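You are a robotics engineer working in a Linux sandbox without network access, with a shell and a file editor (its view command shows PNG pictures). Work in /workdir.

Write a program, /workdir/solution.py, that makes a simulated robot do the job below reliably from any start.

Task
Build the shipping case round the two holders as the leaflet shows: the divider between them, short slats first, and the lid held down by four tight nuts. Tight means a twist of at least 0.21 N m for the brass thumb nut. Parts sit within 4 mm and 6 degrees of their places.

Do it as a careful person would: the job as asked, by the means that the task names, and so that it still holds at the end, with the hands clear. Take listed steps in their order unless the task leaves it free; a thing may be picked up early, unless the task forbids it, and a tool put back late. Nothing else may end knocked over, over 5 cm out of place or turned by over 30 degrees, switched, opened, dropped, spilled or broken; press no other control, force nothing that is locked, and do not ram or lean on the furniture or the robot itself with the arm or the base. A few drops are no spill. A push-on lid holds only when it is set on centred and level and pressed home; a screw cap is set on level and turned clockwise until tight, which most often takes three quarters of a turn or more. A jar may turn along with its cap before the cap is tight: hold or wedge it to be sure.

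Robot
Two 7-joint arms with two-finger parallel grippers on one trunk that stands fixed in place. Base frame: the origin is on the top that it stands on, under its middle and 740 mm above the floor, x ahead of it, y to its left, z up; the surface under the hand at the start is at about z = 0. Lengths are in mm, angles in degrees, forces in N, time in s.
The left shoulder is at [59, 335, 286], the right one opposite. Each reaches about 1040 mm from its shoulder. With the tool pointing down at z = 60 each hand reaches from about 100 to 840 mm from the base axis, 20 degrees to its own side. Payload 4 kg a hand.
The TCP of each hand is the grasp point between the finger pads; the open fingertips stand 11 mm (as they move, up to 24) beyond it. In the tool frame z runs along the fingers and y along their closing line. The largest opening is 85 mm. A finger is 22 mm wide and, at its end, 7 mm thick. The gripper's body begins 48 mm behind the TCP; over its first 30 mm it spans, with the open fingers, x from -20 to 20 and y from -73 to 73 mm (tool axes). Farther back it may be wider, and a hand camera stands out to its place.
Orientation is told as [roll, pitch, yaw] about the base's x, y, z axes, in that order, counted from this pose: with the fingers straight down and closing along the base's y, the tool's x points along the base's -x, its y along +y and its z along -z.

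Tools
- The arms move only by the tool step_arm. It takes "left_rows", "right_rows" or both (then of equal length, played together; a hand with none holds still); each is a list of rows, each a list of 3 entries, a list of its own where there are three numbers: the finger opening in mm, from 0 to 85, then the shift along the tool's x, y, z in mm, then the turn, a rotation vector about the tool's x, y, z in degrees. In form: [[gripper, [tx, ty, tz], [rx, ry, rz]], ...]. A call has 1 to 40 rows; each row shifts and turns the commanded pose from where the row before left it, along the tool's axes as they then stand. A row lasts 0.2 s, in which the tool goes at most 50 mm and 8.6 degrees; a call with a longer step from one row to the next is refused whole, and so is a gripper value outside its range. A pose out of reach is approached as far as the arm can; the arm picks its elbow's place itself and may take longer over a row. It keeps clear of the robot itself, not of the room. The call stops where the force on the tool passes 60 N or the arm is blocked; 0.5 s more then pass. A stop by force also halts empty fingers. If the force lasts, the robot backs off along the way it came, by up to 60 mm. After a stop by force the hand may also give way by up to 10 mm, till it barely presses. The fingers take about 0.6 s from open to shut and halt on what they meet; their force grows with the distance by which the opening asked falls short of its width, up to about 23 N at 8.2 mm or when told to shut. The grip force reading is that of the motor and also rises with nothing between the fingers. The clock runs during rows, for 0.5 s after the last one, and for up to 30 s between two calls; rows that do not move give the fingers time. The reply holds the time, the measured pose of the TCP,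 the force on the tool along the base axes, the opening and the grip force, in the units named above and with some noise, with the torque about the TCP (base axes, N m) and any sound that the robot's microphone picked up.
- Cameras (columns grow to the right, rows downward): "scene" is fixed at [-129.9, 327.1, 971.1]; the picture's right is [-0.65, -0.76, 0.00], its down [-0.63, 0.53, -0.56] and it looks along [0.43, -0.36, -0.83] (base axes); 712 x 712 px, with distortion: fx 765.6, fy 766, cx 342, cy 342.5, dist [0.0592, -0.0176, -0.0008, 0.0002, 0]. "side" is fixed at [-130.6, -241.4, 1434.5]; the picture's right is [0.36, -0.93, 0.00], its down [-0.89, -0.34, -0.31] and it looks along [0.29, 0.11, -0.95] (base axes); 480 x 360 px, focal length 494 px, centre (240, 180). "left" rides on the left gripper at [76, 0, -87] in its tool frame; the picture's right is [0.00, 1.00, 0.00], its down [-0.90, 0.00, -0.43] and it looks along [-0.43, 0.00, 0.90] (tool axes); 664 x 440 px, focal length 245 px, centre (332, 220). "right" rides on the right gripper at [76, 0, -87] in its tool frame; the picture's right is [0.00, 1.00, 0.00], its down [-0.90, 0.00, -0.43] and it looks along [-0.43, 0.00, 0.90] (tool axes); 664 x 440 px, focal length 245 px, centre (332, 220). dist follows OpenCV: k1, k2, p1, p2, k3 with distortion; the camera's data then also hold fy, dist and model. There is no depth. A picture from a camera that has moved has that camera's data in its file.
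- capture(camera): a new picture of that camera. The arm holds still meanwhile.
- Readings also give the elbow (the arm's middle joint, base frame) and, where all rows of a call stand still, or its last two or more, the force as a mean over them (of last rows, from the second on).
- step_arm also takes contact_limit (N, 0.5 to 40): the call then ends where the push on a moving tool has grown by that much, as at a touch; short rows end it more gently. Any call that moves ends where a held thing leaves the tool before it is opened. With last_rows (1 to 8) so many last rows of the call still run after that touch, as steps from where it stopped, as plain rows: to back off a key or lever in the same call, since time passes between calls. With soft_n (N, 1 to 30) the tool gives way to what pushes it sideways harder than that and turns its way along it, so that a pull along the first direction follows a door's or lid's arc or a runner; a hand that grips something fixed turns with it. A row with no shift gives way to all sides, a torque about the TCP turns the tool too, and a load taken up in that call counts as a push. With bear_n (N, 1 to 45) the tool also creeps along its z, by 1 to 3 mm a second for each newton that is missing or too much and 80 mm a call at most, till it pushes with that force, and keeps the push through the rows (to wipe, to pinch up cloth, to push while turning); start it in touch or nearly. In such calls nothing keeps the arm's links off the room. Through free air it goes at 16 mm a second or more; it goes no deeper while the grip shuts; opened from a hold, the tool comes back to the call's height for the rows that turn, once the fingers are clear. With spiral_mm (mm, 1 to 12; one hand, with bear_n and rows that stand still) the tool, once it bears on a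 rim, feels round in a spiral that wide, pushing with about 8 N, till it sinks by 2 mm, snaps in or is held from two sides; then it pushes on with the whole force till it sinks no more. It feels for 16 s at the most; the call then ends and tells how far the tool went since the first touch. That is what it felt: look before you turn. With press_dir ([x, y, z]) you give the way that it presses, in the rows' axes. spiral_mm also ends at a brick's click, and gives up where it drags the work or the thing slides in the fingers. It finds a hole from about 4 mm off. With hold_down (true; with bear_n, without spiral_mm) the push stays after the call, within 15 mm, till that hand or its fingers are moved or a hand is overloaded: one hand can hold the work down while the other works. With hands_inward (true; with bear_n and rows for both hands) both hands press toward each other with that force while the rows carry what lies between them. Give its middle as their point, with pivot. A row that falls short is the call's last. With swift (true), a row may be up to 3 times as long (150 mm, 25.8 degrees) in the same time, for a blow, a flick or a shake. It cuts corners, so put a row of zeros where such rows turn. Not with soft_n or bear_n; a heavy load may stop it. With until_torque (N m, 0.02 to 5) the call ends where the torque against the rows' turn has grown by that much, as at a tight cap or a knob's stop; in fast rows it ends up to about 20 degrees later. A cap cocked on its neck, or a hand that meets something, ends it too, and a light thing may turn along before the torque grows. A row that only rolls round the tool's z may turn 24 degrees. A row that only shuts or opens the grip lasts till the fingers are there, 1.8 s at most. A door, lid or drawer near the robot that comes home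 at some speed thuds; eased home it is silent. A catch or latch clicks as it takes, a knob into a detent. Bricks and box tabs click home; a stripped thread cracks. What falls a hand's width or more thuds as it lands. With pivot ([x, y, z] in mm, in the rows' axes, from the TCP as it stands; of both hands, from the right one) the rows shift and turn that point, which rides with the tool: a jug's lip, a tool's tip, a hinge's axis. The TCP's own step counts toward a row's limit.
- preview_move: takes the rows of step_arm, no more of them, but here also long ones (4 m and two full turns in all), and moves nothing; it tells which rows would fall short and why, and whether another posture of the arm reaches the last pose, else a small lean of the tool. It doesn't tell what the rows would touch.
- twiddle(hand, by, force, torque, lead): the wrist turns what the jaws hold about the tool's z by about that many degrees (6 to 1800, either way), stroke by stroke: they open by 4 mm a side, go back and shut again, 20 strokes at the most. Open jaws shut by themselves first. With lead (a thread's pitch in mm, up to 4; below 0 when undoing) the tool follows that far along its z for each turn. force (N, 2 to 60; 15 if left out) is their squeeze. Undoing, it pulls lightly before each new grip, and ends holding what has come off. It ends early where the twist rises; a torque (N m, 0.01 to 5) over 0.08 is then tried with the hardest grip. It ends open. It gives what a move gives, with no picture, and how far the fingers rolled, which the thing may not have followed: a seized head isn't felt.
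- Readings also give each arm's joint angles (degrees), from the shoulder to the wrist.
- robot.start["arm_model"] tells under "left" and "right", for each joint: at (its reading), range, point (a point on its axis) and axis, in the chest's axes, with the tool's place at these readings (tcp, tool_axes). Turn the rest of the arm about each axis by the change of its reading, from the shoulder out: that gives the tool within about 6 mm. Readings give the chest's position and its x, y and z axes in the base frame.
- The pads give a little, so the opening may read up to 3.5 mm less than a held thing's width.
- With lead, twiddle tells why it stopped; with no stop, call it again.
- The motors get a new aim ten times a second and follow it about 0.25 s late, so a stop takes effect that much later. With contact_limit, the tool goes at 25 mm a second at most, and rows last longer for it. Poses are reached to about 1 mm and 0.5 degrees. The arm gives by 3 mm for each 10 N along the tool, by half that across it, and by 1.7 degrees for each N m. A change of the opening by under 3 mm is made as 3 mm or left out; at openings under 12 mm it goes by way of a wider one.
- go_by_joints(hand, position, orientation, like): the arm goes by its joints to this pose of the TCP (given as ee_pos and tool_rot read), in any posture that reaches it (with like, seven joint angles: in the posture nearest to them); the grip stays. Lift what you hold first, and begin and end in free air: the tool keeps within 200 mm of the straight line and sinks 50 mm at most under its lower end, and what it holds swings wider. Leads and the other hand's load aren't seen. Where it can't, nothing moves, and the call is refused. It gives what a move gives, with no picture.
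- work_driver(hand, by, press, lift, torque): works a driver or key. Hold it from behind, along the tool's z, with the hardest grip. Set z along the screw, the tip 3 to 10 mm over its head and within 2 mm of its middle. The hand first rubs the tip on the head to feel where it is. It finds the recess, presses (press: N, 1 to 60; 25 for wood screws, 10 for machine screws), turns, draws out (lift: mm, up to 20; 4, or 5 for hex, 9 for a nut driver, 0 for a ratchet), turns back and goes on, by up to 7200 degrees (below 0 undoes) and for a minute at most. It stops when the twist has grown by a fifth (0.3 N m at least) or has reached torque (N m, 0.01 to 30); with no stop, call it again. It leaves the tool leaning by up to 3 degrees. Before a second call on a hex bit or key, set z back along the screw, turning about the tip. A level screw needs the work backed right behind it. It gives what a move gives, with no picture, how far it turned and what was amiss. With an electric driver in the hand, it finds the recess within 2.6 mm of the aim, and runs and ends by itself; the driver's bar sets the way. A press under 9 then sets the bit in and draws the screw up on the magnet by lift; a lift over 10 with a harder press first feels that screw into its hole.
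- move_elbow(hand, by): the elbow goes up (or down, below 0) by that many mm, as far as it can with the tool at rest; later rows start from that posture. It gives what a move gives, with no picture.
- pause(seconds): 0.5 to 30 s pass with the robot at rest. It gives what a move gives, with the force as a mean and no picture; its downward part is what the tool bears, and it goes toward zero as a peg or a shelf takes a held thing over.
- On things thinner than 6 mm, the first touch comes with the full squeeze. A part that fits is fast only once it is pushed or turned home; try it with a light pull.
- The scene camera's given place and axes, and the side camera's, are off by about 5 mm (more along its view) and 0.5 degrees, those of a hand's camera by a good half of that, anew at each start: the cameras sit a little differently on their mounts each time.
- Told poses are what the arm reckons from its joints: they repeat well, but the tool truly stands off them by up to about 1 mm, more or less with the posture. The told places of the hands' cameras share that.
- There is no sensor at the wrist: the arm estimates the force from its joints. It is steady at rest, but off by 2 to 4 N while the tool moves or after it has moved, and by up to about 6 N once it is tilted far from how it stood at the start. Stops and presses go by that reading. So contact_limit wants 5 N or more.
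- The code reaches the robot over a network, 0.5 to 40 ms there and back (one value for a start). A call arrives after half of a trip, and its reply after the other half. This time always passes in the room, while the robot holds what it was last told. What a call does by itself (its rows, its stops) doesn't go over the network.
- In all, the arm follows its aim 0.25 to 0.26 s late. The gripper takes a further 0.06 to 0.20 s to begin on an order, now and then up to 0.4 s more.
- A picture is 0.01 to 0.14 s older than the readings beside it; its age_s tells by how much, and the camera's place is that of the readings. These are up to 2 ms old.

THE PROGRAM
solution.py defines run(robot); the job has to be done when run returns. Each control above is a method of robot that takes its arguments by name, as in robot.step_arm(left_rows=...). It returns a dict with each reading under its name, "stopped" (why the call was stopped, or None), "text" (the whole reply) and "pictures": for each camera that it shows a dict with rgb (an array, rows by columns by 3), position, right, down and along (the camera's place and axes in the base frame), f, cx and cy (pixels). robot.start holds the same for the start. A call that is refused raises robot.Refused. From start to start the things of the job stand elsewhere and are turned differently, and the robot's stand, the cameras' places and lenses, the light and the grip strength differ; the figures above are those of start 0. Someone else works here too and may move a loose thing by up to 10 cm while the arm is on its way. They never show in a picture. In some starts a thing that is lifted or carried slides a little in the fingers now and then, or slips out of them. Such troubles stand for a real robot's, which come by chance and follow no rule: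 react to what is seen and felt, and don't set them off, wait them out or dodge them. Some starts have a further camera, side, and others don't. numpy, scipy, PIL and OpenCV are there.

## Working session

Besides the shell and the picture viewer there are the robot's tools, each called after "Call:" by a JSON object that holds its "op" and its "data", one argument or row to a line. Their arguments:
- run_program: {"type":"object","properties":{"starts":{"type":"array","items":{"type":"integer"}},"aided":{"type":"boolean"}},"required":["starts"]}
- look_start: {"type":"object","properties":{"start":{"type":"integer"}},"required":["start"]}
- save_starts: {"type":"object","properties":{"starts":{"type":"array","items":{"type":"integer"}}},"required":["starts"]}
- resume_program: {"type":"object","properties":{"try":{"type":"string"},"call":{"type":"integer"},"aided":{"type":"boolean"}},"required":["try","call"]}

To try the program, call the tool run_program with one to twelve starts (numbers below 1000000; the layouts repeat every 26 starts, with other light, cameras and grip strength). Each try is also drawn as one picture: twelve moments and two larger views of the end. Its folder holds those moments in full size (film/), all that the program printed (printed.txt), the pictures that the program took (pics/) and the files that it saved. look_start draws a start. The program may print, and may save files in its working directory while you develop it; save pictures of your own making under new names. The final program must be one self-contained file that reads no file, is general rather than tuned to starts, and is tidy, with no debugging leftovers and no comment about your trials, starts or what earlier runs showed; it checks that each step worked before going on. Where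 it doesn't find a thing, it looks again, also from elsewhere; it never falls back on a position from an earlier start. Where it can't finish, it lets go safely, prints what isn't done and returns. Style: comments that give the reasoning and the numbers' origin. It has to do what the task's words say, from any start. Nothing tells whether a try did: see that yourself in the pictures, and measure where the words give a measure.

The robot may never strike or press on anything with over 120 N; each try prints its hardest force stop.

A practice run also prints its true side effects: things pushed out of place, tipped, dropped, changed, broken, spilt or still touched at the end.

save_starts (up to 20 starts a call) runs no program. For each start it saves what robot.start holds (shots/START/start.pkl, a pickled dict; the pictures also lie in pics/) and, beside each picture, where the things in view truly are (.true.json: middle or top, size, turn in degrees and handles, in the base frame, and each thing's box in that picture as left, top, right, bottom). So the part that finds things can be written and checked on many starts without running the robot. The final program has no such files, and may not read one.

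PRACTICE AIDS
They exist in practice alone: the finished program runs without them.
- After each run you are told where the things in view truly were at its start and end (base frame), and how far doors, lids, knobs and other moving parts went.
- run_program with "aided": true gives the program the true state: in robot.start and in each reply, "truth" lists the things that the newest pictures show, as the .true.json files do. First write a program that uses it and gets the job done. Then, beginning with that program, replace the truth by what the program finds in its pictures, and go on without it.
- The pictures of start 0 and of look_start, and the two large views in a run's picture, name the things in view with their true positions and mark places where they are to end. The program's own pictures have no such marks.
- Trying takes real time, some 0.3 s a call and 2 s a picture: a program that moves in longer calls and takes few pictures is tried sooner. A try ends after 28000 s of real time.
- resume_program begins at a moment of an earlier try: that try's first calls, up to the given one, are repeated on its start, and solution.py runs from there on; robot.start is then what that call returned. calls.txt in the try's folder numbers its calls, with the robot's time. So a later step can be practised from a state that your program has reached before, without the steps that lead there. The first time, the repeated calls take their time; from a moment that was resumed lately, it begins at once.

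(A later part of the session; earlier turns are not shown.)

View /workdir/tmp/c142.png

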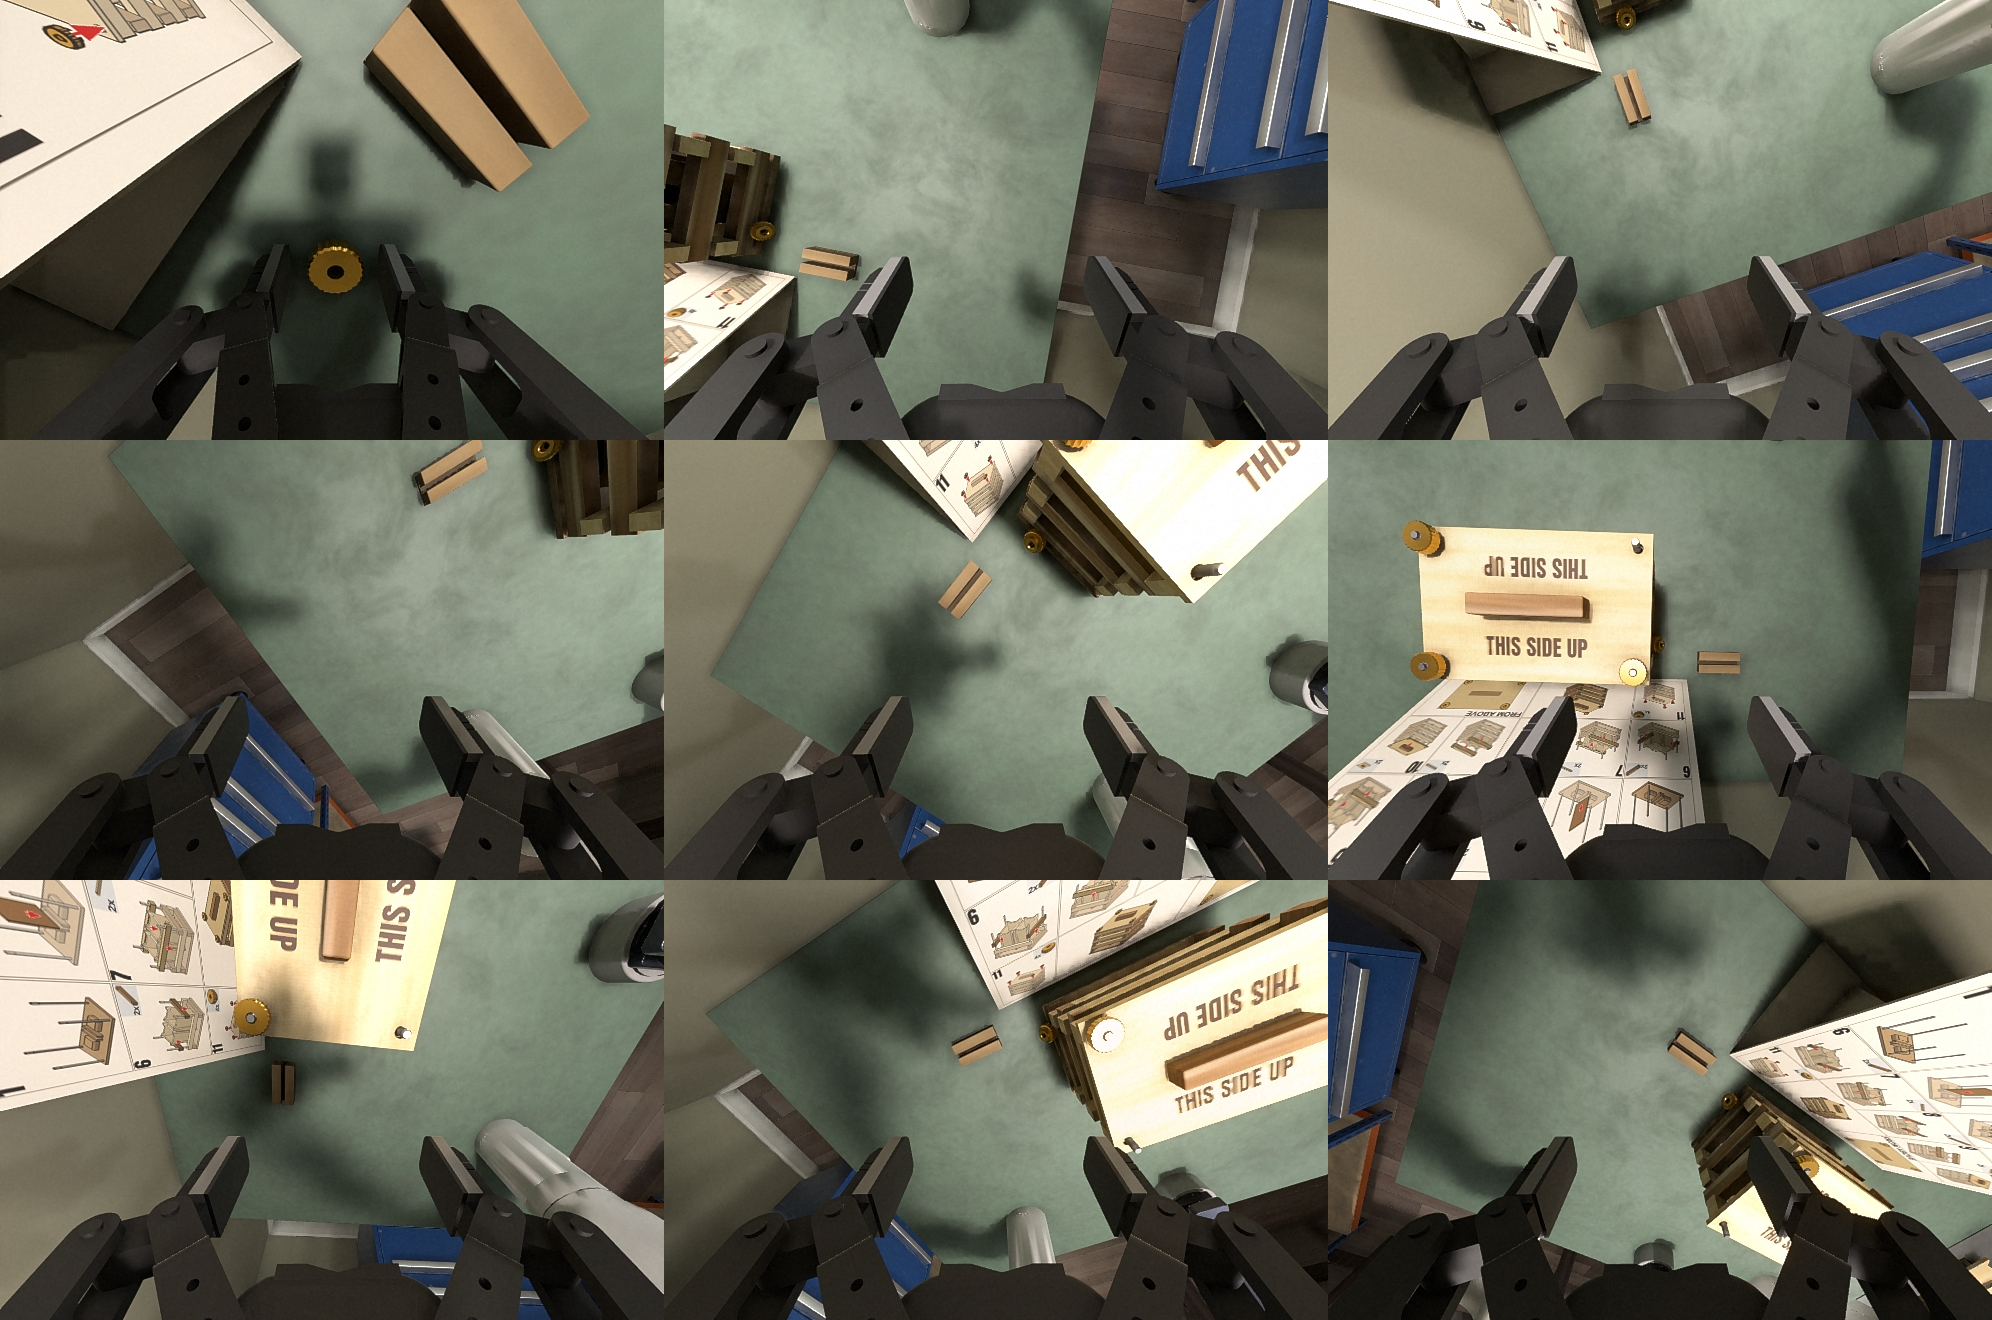

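```bash
cd /workdir && cat dev/lab.py && cat dev/p2_vision.py
```

```text
"""offline helpers: R=Run(8); R.view(id), R.show([fit numbers])"""
import pickle,glob,json,sys,time
exec(''.join(open('/workdir/dev/'+f).read() for f in ('p1_geometry.py','p2_vision.py','p3_arm.py','p4_job.py')))
np.set_printoptions(suppress=True,precision=2,linewidth=200)
SH={s.name:s for s in list(globals().values()) if isinstance(s,Shape)}
SH.update(nut1=NUT_SHAPES[1],nut2=NUT_SHAPES[2])
def fmt(T): return "(%.1f %.1f %.1f | %.1f %.1f %.1f)" % (*T[:3, 3], *angles(T))
class Run:
    def __init__(s,n):
        n,_,st=str(n).partition('_'); s.dir=glob.glob(f'/workdir/runs/{int(n):03d}_start'+(st or '*'))[0]; d=pickle.load(open(s.dir+'/log.pkl','rb'))
        s.fits,s.states=d['fits'],d['states']; s.views={v['id']:v for v in d['views']}
        s.mounts={}
        for v in d['views']: s.mounts[v['hand']]=v['mount']
        s.files=sorted(glob.glob(s.dir+'/pics/*.png'),key=lambda f:int(f.split('/')[-1].split('_')[0]))
        s.files=[f for f in s.files if not f.split('/')[-1].startswith('000')][-len(s.views):]
        s.file=dict(zip(sorted(s.views),s.files))
    def view(s,i,mount=None):
        v=s.views[i]; T=v['told']
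        pic=dict(rgb=cv2.imread(s.file[i])[...,::-1],f=245.,cx=332.,cy=220.,position=T[:3,3],right=T[:3,0],down=T[:3,1],along=T[:3,2])
        w=View(pic,v['holder'],s.mounts[v['hand']] if mount is None else mount,v['opening'],v['load']); w.id=i; w.rgb=pic['rgb']; return w
    def fit_views(s,k):
        f=s.fits[k]; return [s.view(i).in_hand() if f['in_hand'] else s.view(i) for i in f['views']]
    def refit(s,k,**kw):
        f=s.fits[k]; return fit(SH[f['shape']],f['guess'],s.fit_views(k),*f['a'],**{**f['k'],**kw})
    def draw(s,k,which=-1,size=660,part=None):
        f=s.fits[k]; solids=f['k'].get('solids',f['a'][1] if len(f['a'])>1 else ())
        return overlay(s.fit_views(k)[which],SH[f['shape']],f['pose'] if part is None else part.pose,solids,size,'fit%d'%k)
def overlay(v,shape,T,solids=(),size=660,tag=''):
    rows=usable_edges(v,shape.edges,T,solids)
    if not len(rows): return cv2.resize(v.rgb[...,::-1],(size,size))
    _,px,n=trace(v,rows,T); off,st=find_steps(v,px,n,1.5)
    c=(px.min(0)+px.max(0))/2; h=max((px.max(0)-px.min(0)).max()/2+15,40); z=size/2/h
    M=np.array([[z,0,size/2-z*c[0]],[0,z,size/2-z*c[1]]]); im=cv2.warpAffine(np.ascontiguousarray(v.rgb[...,::-1]),M,(size,size),flags=cv2.INTER_CUBIC)
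    for p,o,t in zip(px,off,st):
        q=M@np.r_[p,1]; cv2.circle(im,tuple(int(a*16) for a in q),24,(0,255,0) if t>5 and abs(o)<.7 else (0,0,255) if t>5 else (255,0,0),-1,cv2.LINE_AA,4)
    cv2.putText(im,'%s v%d'%(tag,v.id),(5,20),0,.6,(0,255,255),2); return im
def sheet(ims,n=3,out='/workdir/tmp/a.jpg'):
    ims=list(ims)
    while len(ims)%n: ims.append(ims[0]*0)
    cv2.imwrite(out,np.vstack([np.hstack(ims[i:i+n]) for i in range(0,len(ims),n)]))
if __name__=='__main__':
    R=Run(sys.argv[1])
    if sys.argv[2]=='v':
        ims=[]
        for i in map(int,sys.argv[3:]):
            im=cv2.imread(R.file[i]); cv2.putText(im,str(i),(5,25),0,.8,(0,0,255),2); ims.append(im)
        sheet(ims,min(3,len(ims)) if len(ims)!=4 else 2)
    else: sheet([R.draw(*map(int,k.split(':'))) for k in sys.argv[2:]],min(3,len(sys.argv)-2))
# ---------------------------------------------------------------- seeing

def sample(image, pixels):
    """The image at fractional pixel places."""
    flat = np.reshape(pixels, (-1, pixels.shape[-2], 2)).astype(np.float32)
    out = np.concatenate([cv2.remap(image, flat[first:first + 30000], None, cv2.INTER_LINEAR,       # remap's limit
                                    borderMode=cv2.BORDER_REPLICATE) for first in range(0, len(flat), 30000)])
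    return out.reshape(pixels.shape[:-1] + image.shape[2:])


def edge_field(image, blur):
    """Edges as double-angle vectors of length 0 to 1. Summed along a line's normal they
    reward an edge that runs with the line and punish one that crosses it."""
    gx, gy = (cv2.Sobel(image, cv2.CV_32F, *order, scale=1 / 8) for order in ((1, 0), (0, 1)))
    xx, yy, xy = (gx * gx).sum(2), (gy * gy).sum(2), (gx * gy).sum(2)
    field = np.dstack([xx - yy, 2 * xy]) / (xx + yy + 9.0 ** 2)[..., None]    # grain stays under 9 a pixel
    return cv2.GaussianBlur(field, (0, 0), blur)


def camera_pose(picture):
    frame = pose(*picture["position"])
    frame[:3, :3] = Rotation.from_matrix(np.array([picture[key] for key in ("right", "down", "along")]).T).as_matrix()
    return frame


class View:
    """A hand camera's picture. holder is the camera's told pose on the tool, mount the correction
    to that, and load the solids of what the fingers hold, in the tool frame."""

    def __init__(self, picture, holder, mount, opening, load=()):
        self.image = cv2.GaussianBlur(np.asarray(picture["rgb"], np.float32), (0, 0), 0.5)
        self.focal = picture["f"]
        self.centre = np.array([picture["cx"], picture["cy"]]) - 0.5
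        self.told = camera_pose(picture)
        self.camera, self.tool = self.told @ twist(mount), self.told @ inverse(holder)
        self.opening, self.load = opening, load
        # Wood and brass are redder than the green mat, whose own tint depends on the camera.
        red, green = self.image[..., 0], self.image[..., 1]
        warmth = (red - green) / (red + green + 20)
        self.warmth = warmth - np.percentile(warmth[:240][green[:240] > 40], 12)

    @property
    def eye(self):
        return self.camera[:3, 3]

    def from_tool(self, tool):
        """The same camera with the tool at another pose."""
        view = copy.copy(self)
        view.camera, view.tool = tool @ inverse(self.tool) @ self.camera, tool
        return view

    def in_hand(self):
        """The view counted from the tool, for looking at what rides in the fingers."""
        view = self.from_tool(pose())
        view.load = ()
        return view

    def depth(self, points):
        return (points - self.eye) @ self.camera[:3, 2]

    def project(self, points):
        local = (points - self.eye) @ self.camera[:3, :3]
        return local[..., :2] / np.maximum(local[..., 2:], 1.0) * self.focal + self.centre

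    def within(self, pixels, border=4):
        height, width = self.image.shape[:2]
        return ((pixels >= border) & (pixels < (width - border, height - border))).all(axis=-1)

    def sees(self, points, solids=()):
        fingers = hand_solids(round(self.opening))[:-len(CAMERA_AND_WRIST)]
        blocks = joined(moved(joined(fingers, self.load), self.tool), solids)
        return self.within(self.project(points)) & (self.depth(points) > 20) & ~hidden(points, self.eye, blocks)

    def free(self):
        """1 where the picture isn't covered by the gripper, 0 there and along its border."""
        free = np.pad(np.ones(np.subtract(self.image.shape[:2], 2), np.float32), 1)
        for *spans, frame in gripper_pieces(self.opening):
            corners = carry(frame, list(itertools.product(*spans)))
            corners[:, 2] = np.maximum(corners[:, 2], -85)      # the rest is behind the camera
            hull = cv2.convexHull(self.project(carry(self.tool, corners)).astype(np.int32))
            cv2.fillConvexPoly(free, hull, 0)
        return cv2.erode(free, np.ones((9, 9), np.uint8))

    def field(self):
        return edge_field(self.image, 1.0) * self.free[..., None]

    def plane(self, xs, ys, z):
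        """Pixels of a level grid of points."""
        grid = np.stack(np.broadcast_arrays(xs[None, :], ys[:, None], z), axis=-1)
        return self.project(grid)


def trace(view, edges, frame):
    """Where a part's edge samples lie, in space and in the picture, and their normals there."""
    points, along = carry(frame, edges[:, :3]), edges[:, 3:6] @ frame[:3, :3].T
    points = points + edges[:, 15:16] * unit(np.cross(along, view.eye - points))
    pixels = view.project(points)
    normals = unit(view.project(points + 0.1 * along) - pixels)[:, ::-1] * (1, -1)
    return points, pixels, normals


def usable_edges(view, edges, frame, solids):
    """The samples that this view shows, without those whose side face is seen so nearly
    edge-on that its two edges blur into one."""
    points, pixels, normals = trace(view, edges, frame)
    sight = unit(view.eye - points) @ frame[:3, :3]
    first, second = (edges[:, 6:9] * sight).sum(1), (edges[:, 9:12] * sight).sum(1)
    flank = np.abs(((view.project(points + edges[:, 12:15] @ frame[:3, :3].T) - pixels) * normals).sum(1))
    blurred = (second > 0) & (flank > 0.4) & (flank < 3.0)
    facing = (np.maximum(first, second) > GRAZING) | (edges[:, 15] != 0)
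    return edges[facing & ~blurred & view.sees(points, solids)]


def find_steps(view, pixels, normals, reach):
    """Along each normal, the offset of the best colour step within reach, and its steepness."""
    ticks = np.arange(-reach - 2.5, reach + 2.51, 0.25)
    line = pixels[:, None] + normals[:, None] * ticks[:, None]
    along = (normals[:, ::-1] * (1, -1))[:, None]
    profile = sum(sample(view.image, line + k * along) for k in (-0.8, 0, 0.8)) / 3

    def steepness(values):
        return 4 * np.linalg.norm(ndimage.gaussian_filter1d(values, 1.5, axis=1, order=1), axis=2)

    slope = steepness(profile)
    peaks = (slope == ndimage.maximum_filter1d(slope, 5, axis=1)) & (np.abs(ticks) <= reach + 0.5)
    merit = np.sqrt(slope) * peaks / (1 + 0.5 * (ticks / reach) ** 2)
    best, rows = merit.argmax(1), np.arange(len(pixels))
    # The lens blurs light, not grey levels: only with the gamma undone is the step's middle where
    # the edge is. A side that is too bright for the camera spreads, by 0.15 pixels for each clipped colour.
    slope_of_light = steepness((profile / 255) ** 2.2) * (np.abs(ticks - ticks[best, None]) <= 1.75)
    weight = np.maximum(slope_of_light - 0.6 * slope_of_light.max(1, keepdims=True), 0) + 1e-12
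    clipped = (profile > 250).sum(2)
    spread = 0.15 * (clipped[rows, best + 8] - clipped[rows, best - 8])
    return (weight * ticks).sum(1) / weight.sum(1) + spread, slope[rows, best] * (merit[rows, best] > 0)


LYING = (10, 10, 1.0, 0.3, 0.3, 6)      # how far a fit may move a part that rests on something level
FAR = (7, 4, 2.5, 1.5, 1.5)             # the pixels searched in each round of a fit that starts some mm off


def fit(shape, guess, views, freedom=LYING, solids=(), reaches=(4, 2.5, 1.5, 1.5)):
    """Moves the shape from the guess until its edges lie on the pictures' edges."""
    step, stiffness = np.zeros(6), np.diag(1 / np.array(freedom, float) ** 2)
    edges = [usable_edges(view, shape.edges, guess, solids) for view in views]
    pairs = [(view, rows) for view, rows in zip(views, edges) if len(rows)]
    if sum(map(len, edges)) < 12:
        return Part(shape, guess, 0.0)
    for reach in reaches:
        frame, slopes, offsets, strengths, slack = guess @ twist(step), [], [], [], []
        for view, rows in pairs:
            points, pixels, normals = trace(view, rows, frame)
            offset, strength = find_steps(view, pixels, normals, reach)
            outward = (normals * (pixels - view.centre)).sum(1, keepdims=True)
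            by_shift = np.hstack([normals * view.focal, -outward]) @ view.camera[:3, :3].T
            by_shift /= view.depth(points)[:, None]
            by_turn = np.radians(np.cross(points - frame[:3, 3], by_shift))
            slopes.append(np.hstack([by_shift @ guess[:3, :3], by_turn @ guess[:3, :3]]))
            offsets.append(offset)
            strengths.append(strength)
            slack.append(0.55 + 0.2 * view.focal / view.depth(points))      # the shapes are good to 0.2 mm
        slopes, offsets, found = np.vstack(slopes), np.hstack(offsets), np.hstack(strengths) > 5
        change = np.zeros(6)
        for scale in (reach, reach / 2, reach / 4, reach / 4):
            weight = found / (1 + ((offsets - slopes @ change) / scale) ** 2) ** 2 / 0.7 ** 2
            change = np.linalg.solve(slopes.T * weight @ slopes + stiffness,
                                     slopes.T * weight @ offsets - stiffness @ step)
        step = step + change
    agrees, groups = found & (np.abs(offsets - slopes @ change) < np.hstack(slack)), np.vstack(edges)[:, 16]
    shown = [k for k in set(groups) if np.sum(groups == k) > np.sum(shape.edges[:, 16] == k) / 3]
    support = min([agrees.mean()] + [agrees[groups == k].mean() + 0.3 for k in shown])
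    return Part(shape, guess @ twist(step), float(support))


def woodenness(part, views, solids=()):
    """The share of the part's inner points that don't show the mat's colour."""
    points, votes = carry(part.pose, part.shape.inner), []
    for view in views:
        pixels = view.project(points)
        bright = sample(view.image, pixels)[:, 0] > 225         # where the red is clipped, the colour is lost
        votes += list(((sample(view.warmth, pixels) > 0.045) | bright)[view.sees(points, solids)])
    return float(np.mean(votes)) if votes else 0.0


def level_template(shape, yaw):
    """The shape's level upper edges, turned: their places, their heights in steps of 4 mm below the
    topmost one, and their normals as double-angle vectors."""
    rows = shape.edges[(np.abs(shape.edges[:, 5]) < 0.8) & (shape.edges[:, [8, 11]].max(axis=1) > 0.01)]
    turn = pose(z=shape.rest, yaw=yaw)
    points, along = carry(turn, rows[:, :3]), rows[:, 3:6] @ turn[:3, :3].T
    double = 2 * np.arctan2(along[:, 0], -along[:, 1])
    top = points[:, 2].max()
    heights = np.round(top - 4 * np.round((top - points[:, 2]) / 4 - 1e-6), 1)
    return points[:, :2], heights, np.c_[np.cos(double), np.sin(double)].astype(np.float32)


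def candidates(shape, views, region, count):
    """Rough poses of a shape that rests on the table in region = (x0, x1, y0, y1). The pictures
    are laid onto the planes of its edges, where only edges at that height agree between them."""
    cell = 2.0 if shape.period else 1.0
    places, heights, _ = level_template(shape, 0)
    extent = np.linalg.norm(places, axis=1).max()
    pad = int(extent / cell) + 2
    xs, ys = (np.arange(a - pad * cell, b + pad * cell, cell) for a, b in (region[:2], region[2:]))
    fields = {z: np.zeros((len(ys), len(xs), 3), np.float32) for z in set(heights)}
    for view in views:
        for z, total in fields.items():
            pixels = view.plane(xs, ys, z)
            seen = cv2.erode(sample(view.free, pixels), np.ones((5, 5), np.uint8))
            total += np.dstack([edge_field(sample(view.image, pixels), 0.9) * seen[..., None], seen])
    fields = {z: [total[..., k] / np.maximum(total[..., 2], 1) for k in (0, 1)] for z, total in fields.items()}
    best = np.full((len(ys) - 2 * pad, len(xs) - 2 * pad), -1.0, np.float32)
    best_yaw = np.zeros_like(best)
    for yaw in np.arange(0, shape.period or 1, np.degrees(1.8 * cell / extent)):
        score = np.zeros_like(best)
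        places, heights, normals = level_template(shape, yaw)
        for (i, j), z, normal in zip(np.round(places / cell).astype(int) + pad, heights, normals):
            for field, weight in zip(fields[z], normal):
                score += weight * field[j:j + best.shape[0], i:i + best.shape[1]]
        score /= len(places)
        best_yaw[score > best] = yaw
        best = np.maximum(best, score)
    rows, columns = np.nonzero((best == ndimage.maximum_filter(best, 7)) & (best > 0.1))
    order = np.argsort(-best[rows, columns])[:count]
    return [Part(shape, pose(xs[columns[k] + pad], ys[rows[k] + pad], shape.rest, yaw=best_yaw[rows[k], columns[k]]))
            for k in order]


def nut_candidates(views, region, solids, level=0.0):
    """Rough poses of nuts that may lie any way. On its side a nut has few plain edges, but brass has far
    less blue in it than the mat or the lid, so it is looked for as a spot of that colour."""
    xs, ys = (np.arange(a - 24, b + 25, 2.0) for a, b in (region[:2], region[2:]))
    layers = []
    for view in views:
        pixels = view.plane(xs, ys, level + 10)
        red, _, blue = np.moveaxis(sample(view.image, pixels), 2, 0)
        layers.append(np.ma.array((red - blue) / (red + blue + 20), mask=sample(view.free, pixels) < 1))
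    brass, radius = np.ma.median(np.ma.stack(layers), axis=0).filled(0), 2 * np.hypot(*np.mgrid[-11:12, -11:12])
    score = (cv2.filter2D(brass, -1, (radius < 9) / np.sum(radius < 9))
             - ndimage.percentile_filter(brass, 70, footprint=(radius > 18) & (radius < 23)))[12:-12, 12:-12]
    least = 0.2 if level else 0.12      # the ends of the lid's handle are yellowish too
    spots = sorted((-score[j, i], xs[i + 12], ys[j + 12])
                   for j, i in np.argwhere((score == ndimage.maximum_filter(score, 11)) & (score > least)))
    spots = [(x, y) for _, x, y in spots if clearance([x, y, level + 10], solids) > 5][:5]
    return [Part(shape, pose(x, y, level, yaw=yaw))
            for x, y in spots for shape in NUT_SHAPES for yaw in range(0, shape.period or 1, 30)]


def clearest(fits, views, count, solids, gap):
    """Up to count of the fits that are well borne out and whose inner points keep that gap from the solids."""
    parts = []
    for part in sorted(fits, key=lambda part: -part.support):
        inner = carry(part.pose, part.shape.inner)
        if (part.support >= part.shape.least and woodenness(part, views, solids) > 0.75
                and clearance(inner, solids_of(parts)) > 5 and clearance(inner, solids) > gap):
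            parts.append(part)
    return parts[:count]


def detect(guesses, views, count, solids):
    """Up to count of the guessed parts, as they truly rest. Heights come out right to 1.5 mm, so
    a fit that sinks or rises farther counts for less."""
    fits = [fit(guess.shape, guess.pose, views, solids=solids, reaches=(4, 4, 2.5, 1.5, 1.5)) for guess in guesses]
    for part, guess in zip(fits, guesses):
        part.support -= max(abs(part.pose[2, 3] - guess.pose[2, 3]) - 1.5, 0) / 10
        part.astray = guess.pose[2, 3] > guess.shape.rest
    return clearest(fits, views, count, solids, 1)


def edge_strength(view, points, along):
    """How plainly the picture shows edges that run through the points in those directions."""
    pixels = view.project(points)
    x, y = np.moveaxis(unit(view.project(points + along) - pixels), -1, 0)
    return (sample(view.field, pixels) * np.stack([y * y - x * x, -2 * x * y], axis=-1)).sum(-1)


def stray_lines(view, parts):
    """The picture's straight lines that are no edges of the gripper or of these parts, as pairs of pixels."""
    free = view.free.copy()
    for part in parts:
        places, along = part.shape.edges[:, :3], part.shape.edges[:, 3:6]
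        strokes = carry(part.pose, np.stack([places - 5 * along, places + 5 * along], axis=1))
        strokes = view.project(strokes[view.depth(strokes[:, 0]) > 50])
        cv2.polylines(free, np.round(strokes).astype(np.int32), False, 0, 2)
    ends = cv2.createLineSegmentDetector().detect(view.image[..., 0].astype(np.uint8))[0].reshape(-1, 2, 2)
    clear = sample(free, np.linspace(ends[:, 0], ends[:, 1], 10, axis=1)).mean(axis=1) > 0.3
    return ends[clear & (np.linalg.norm(ends[:, 0] - ends[:, 1], axis=1) > 22) & sample(view.free, ends).all(axis=1)]


def stray_edges(views, parts, solids):
    """The plainest straight edges over the table that belong to none of the parts and solids, as pairs
    of end points. Each line in one picture is cut with the planes of the lines in the others."""
    fans, found = [], []
    for view in views:
        ends = stray_lines(view, parts)
        rays = np.dstack([(ends - view.centre) / view.focal, np.ones((len(ends), 2))]) @ view.camera[:3, :3].T
        fans.append((view.eye, unit(rays), unit(np.cross(rays[:, 0], rays[:, 1]))))
    for (eye, rays, planes), (other_eye, other_rays, other_planes) in itertools.permutations(fans, 2):
        a, b = np.nonzero(np.abs(planes @ other_planes.T) < 0.97)       # planes that cross at 14 degrees or more
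        depth = (other_planes[b] @ (other_eye - eye))[:, None, None] / (rays[a] @ other_planes[b, :, None] + 1e-9)
        ends = eye + depth * rays[a]
        toward = unit(ends.mean(axis=1) - other_eye)[:, :, None]
        overlap = (other_rays[b] @ toward).min(axis=(1, 2)) > other_rays.prod(axis=1).sum(axis=1)[b]
        length = np.linalg.norm(ends[:, 0] - ends[:, 1], axis=1)
        over_table = ((ends > (60, -720, 3)) & (ends < (680, 720, 260))).all(axis=(1, 2))
        found.append(ends[overlap & over_table & (length > 45) & (length < 245)])
    ends = np.vstack(found)
    points = ends[:, :1] + np.linspace(0.05, 0.95, 8)[:, None] * (ends[:, 1:] - ends[:, :1])
    outside = [(points @ solid[:, :3].T + solid[:, 3]).max(axis=2) > 3 for solid in solids]
    clear = np.all(outside, axis=0).mean(axis=1) > 0.5
    if not clear.any():
        return []
    ends, points = ends[clear], points[clear]
    along = unit(ends[:, 1:] - ends[:, :1])
    score = sum(np.maximum(edge_strength(view, points, along).mean(axis=1), 0) ** 2 for view in views)
    score, chosen = score * np.linalg.norm(ends[:, 0] - ends[:, 1], axis=1) ** 0.25, []
    for _ in range(min(len(ends), 90)):     # a line's other pieces count for less once it has been chosen
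        best = ends[score.argmax()]
        in_line = np.linalg.norm(np.cross(ends - best[0], unit(best[1] - best[0])), axis=2).max(axis=1) < 4
        same = np.minimum(np.abs(ends - best).max(axis=(1, 2)), np.abs(ends - best[::-1]).max(axis=(1, 2))) < 15
        score[in_line] *= np.where(same[in_line], 0, 0.8)
        chosen.append(best)
    return chosen


def line_frame(start, end):
    """A frame at start whose x points to end."""
    frame = pose(*start)
    frame[:3, :3] = Rotation.align_vectors([end - start], [X])[0].as_matrix()
    return frame


def detect_astray(shape, views, strays, count, solids, leniency):
    """Up to count parts of this shape in any pose: one of its long edges is laid along a stray
    edge, end to end, and it is turned about that in steps that move it by 8 mm."""
    rows = shape.edges[::max(1, len(shape.edges) // 90)]
    girth = np.abs(carry(inverse(line_frame(*shape.spines[0])), rows[:, :3])[:, 1:]).max()
    rolls = np.array([pose(roll=roll) for roll in np.arange(0, 360, np.degrees(8 / girth))])
    guesses, fits = [], []
    for ends, spine in itertools.product(strays, shape.spines):
        frames = np.vstack([line_frame(*seen) @ rolls @ inverse(line_frame(*own))
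                            for seen in (ends, ends[::-1]) for own in (spine, spine[::-1])])
        points, along, first, second = (rows[:, k:k + 3] @ frames[:, :3, :3].transpose(0, 2, 1) for k in (0, 3, 6, 9))
        points += frames[:, None, :3, 3]
        total, shown = 0, 1
        for view in views:
            sight = unit(view.eye - points)
            facing = np.maximum((first * sight).sum(2), (second * sight).sum(2)) > GRAZING
            total, shown = total + (edge_strength(view, points, along) * facing).sum(1), shown + facing.sum(1)
        score = total / shown * (points[..., 2].min(axis=1) > -5)
        guesses += [(score[k], frames[k]) for k in np.argsort(-score)[:2]]
    for _, frame in sorted(guesses, key=lambda guess: -guess[0]):
        inner = carry(frame, shape.inner)
        new = all(np.linalg.norm(carry(part.pose, shape.inner).mean(0) - inner.mean(0)) > 5 for part in fits)
        if new and clearance(inner, solids) > -2.5 and len(fits) < 12 + 6 * count:
            for reaches in ((5, 4, 2.5, 1.5), (4, 2.5, 1.5, 1.5)):
                part = fit(shape, frame, views, (8,) * 6, solids, reaches)
                frame = part.pose
            fits.append(Part(shape, frame @ shape.flip if frame[2, 2] < 0 else frame, part.support + leniency, True))
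    return clearest(fits, views, count, solids, -2)       # it may lean on something


def holes_in(view, z):
    """Middles of the dark round holes in the faces that lie z above the table."""
    xs, ys = np.arange(60.0, 560), np.arange(-700.0, 700)
    pixels = view.plane(xs, ys, z)
    sharp = np.linalg.norm(np.gradient(pixels, axis=1), axis=2) > 0.45      # a hole spans 4 pixels or more
    red = sample(view.image[..., 0], pixels)
    radius = np.hypot(*np.mgrid[-8:9, -8:9])
    core = cv2.filter2D(red, -1, (radius < 3.3) / np.sum(radius < 3.3))
    collar = cv2.erode(cv2.GaussianBlur(red, (0, 0), 0.8), ((radius > 6.6) & (radius < 7.6)).astype(np.uint8))
    contrast = (collar - core) / (collar + 20) * (sharp & view.within(pixels, 12))
    hole = Shape("hole", [ring(0, 0, 0, HOLE_RADIUS, 24)])
    fits = [fit(hole, pose(xs[i], ys[j], z), [view], (5, 5, 0.01, 0.01, 0.01, 0.01), reaches=(2, 1.5))
            for j, i in zip(*np.nonzero((contrast == ndimage.maximum_filter(contrast, 11)) & (contrast > 0.25)))]
    return [part.pose[:3, 3] for part in fits if part.support > 0.85]


def calibrate(views):
    """The correction of a hand camera's told pose that makes the slats' and the lid's holes
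    stand still from view to view. Also gives how many sightings agree with it."""
    sightings = [(k, place) for k, view in enumerate(views) for place in holes_in(view, SLAT_HEIGHT)]
    holes, used = [], set()
    for _, place in sightings:          # no two holes are nearer than 30 mm to each other
        near = [n for n, (_, other) in enumerate(sightings) if n not in used and np.linalg.norm(other - place) < 17]
        if len({sightings[n][0] for n in near}) == len(near) >= 3:
            used.update(near)
            holes.append([sightings[n] for n in near])
    if len(holes) < 4:
        return np.zeros(6), 0
    which = np.array([(n, k) for n, seen in enumerate(holes) for k, _ in seen])
    pixels = np.array([views[k].project(place) for seen in holes for k, place in seen])
    told = np.array([view.told for view in views])
    # The unknowns are the mount's shift and turn and the holes' places, each with a prior.
    prior = np.r_[np.zeros(6), np.ravel([seen[0][1] for seen in holes])]
    spread = np.r_[5, 5, 8, 0.5, 0.5, 0.5, np.full(3 * len(holes), 50.0)]

    def errors(values):
        cameras = inverse(told @ twist(values[:6]))[which[:, 1]]
        local = np.einsum("nij,nj->ni", cameras[:, :3, :3], values[6:].reshape(-1, 3)[which[:, 0]]) + cameras[:, :3, 3]
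        return np.r_[np.ravel(local[:, :2] / local[:, 2:] * views[0].focal + views[0].centre - pixels),
                     0.3 * (values - prior) / spread]

    values = prior.copy()
    for scales in ((10, 5, 2, 1), (3, 1.5, 0.8, 0.8)):
        for scale in scales:
            error = errors(values)
            slopes = np.array([(errors(values + 1e-3 * axis) - error) / 1e-3 for axis in np.eye(len(values))]).T
            weight = 1 / (1 + (error / scale) ** 2)
            weight[pixels.size:] = 1
            values -= np.linalg.solve(slopes.T * weight @ slopes, slopes.T * weight @ error)
        # Now it is plain which holes are the lid's. Their known heights fix the mount along its view.
        prior[8::3] = np.where(values[8::3] > (SLAT_HEIGHT + LID_THICKNESS) / 2, SLAT_HEIGHT, LID_THICKNESS)
        spread[8::3] = 0.2
    return values[:6], int(np.sum(np.abs(errors(values)[:pixels.size]).reshape(-1, 2).max(axis=1) < 0.8))
```

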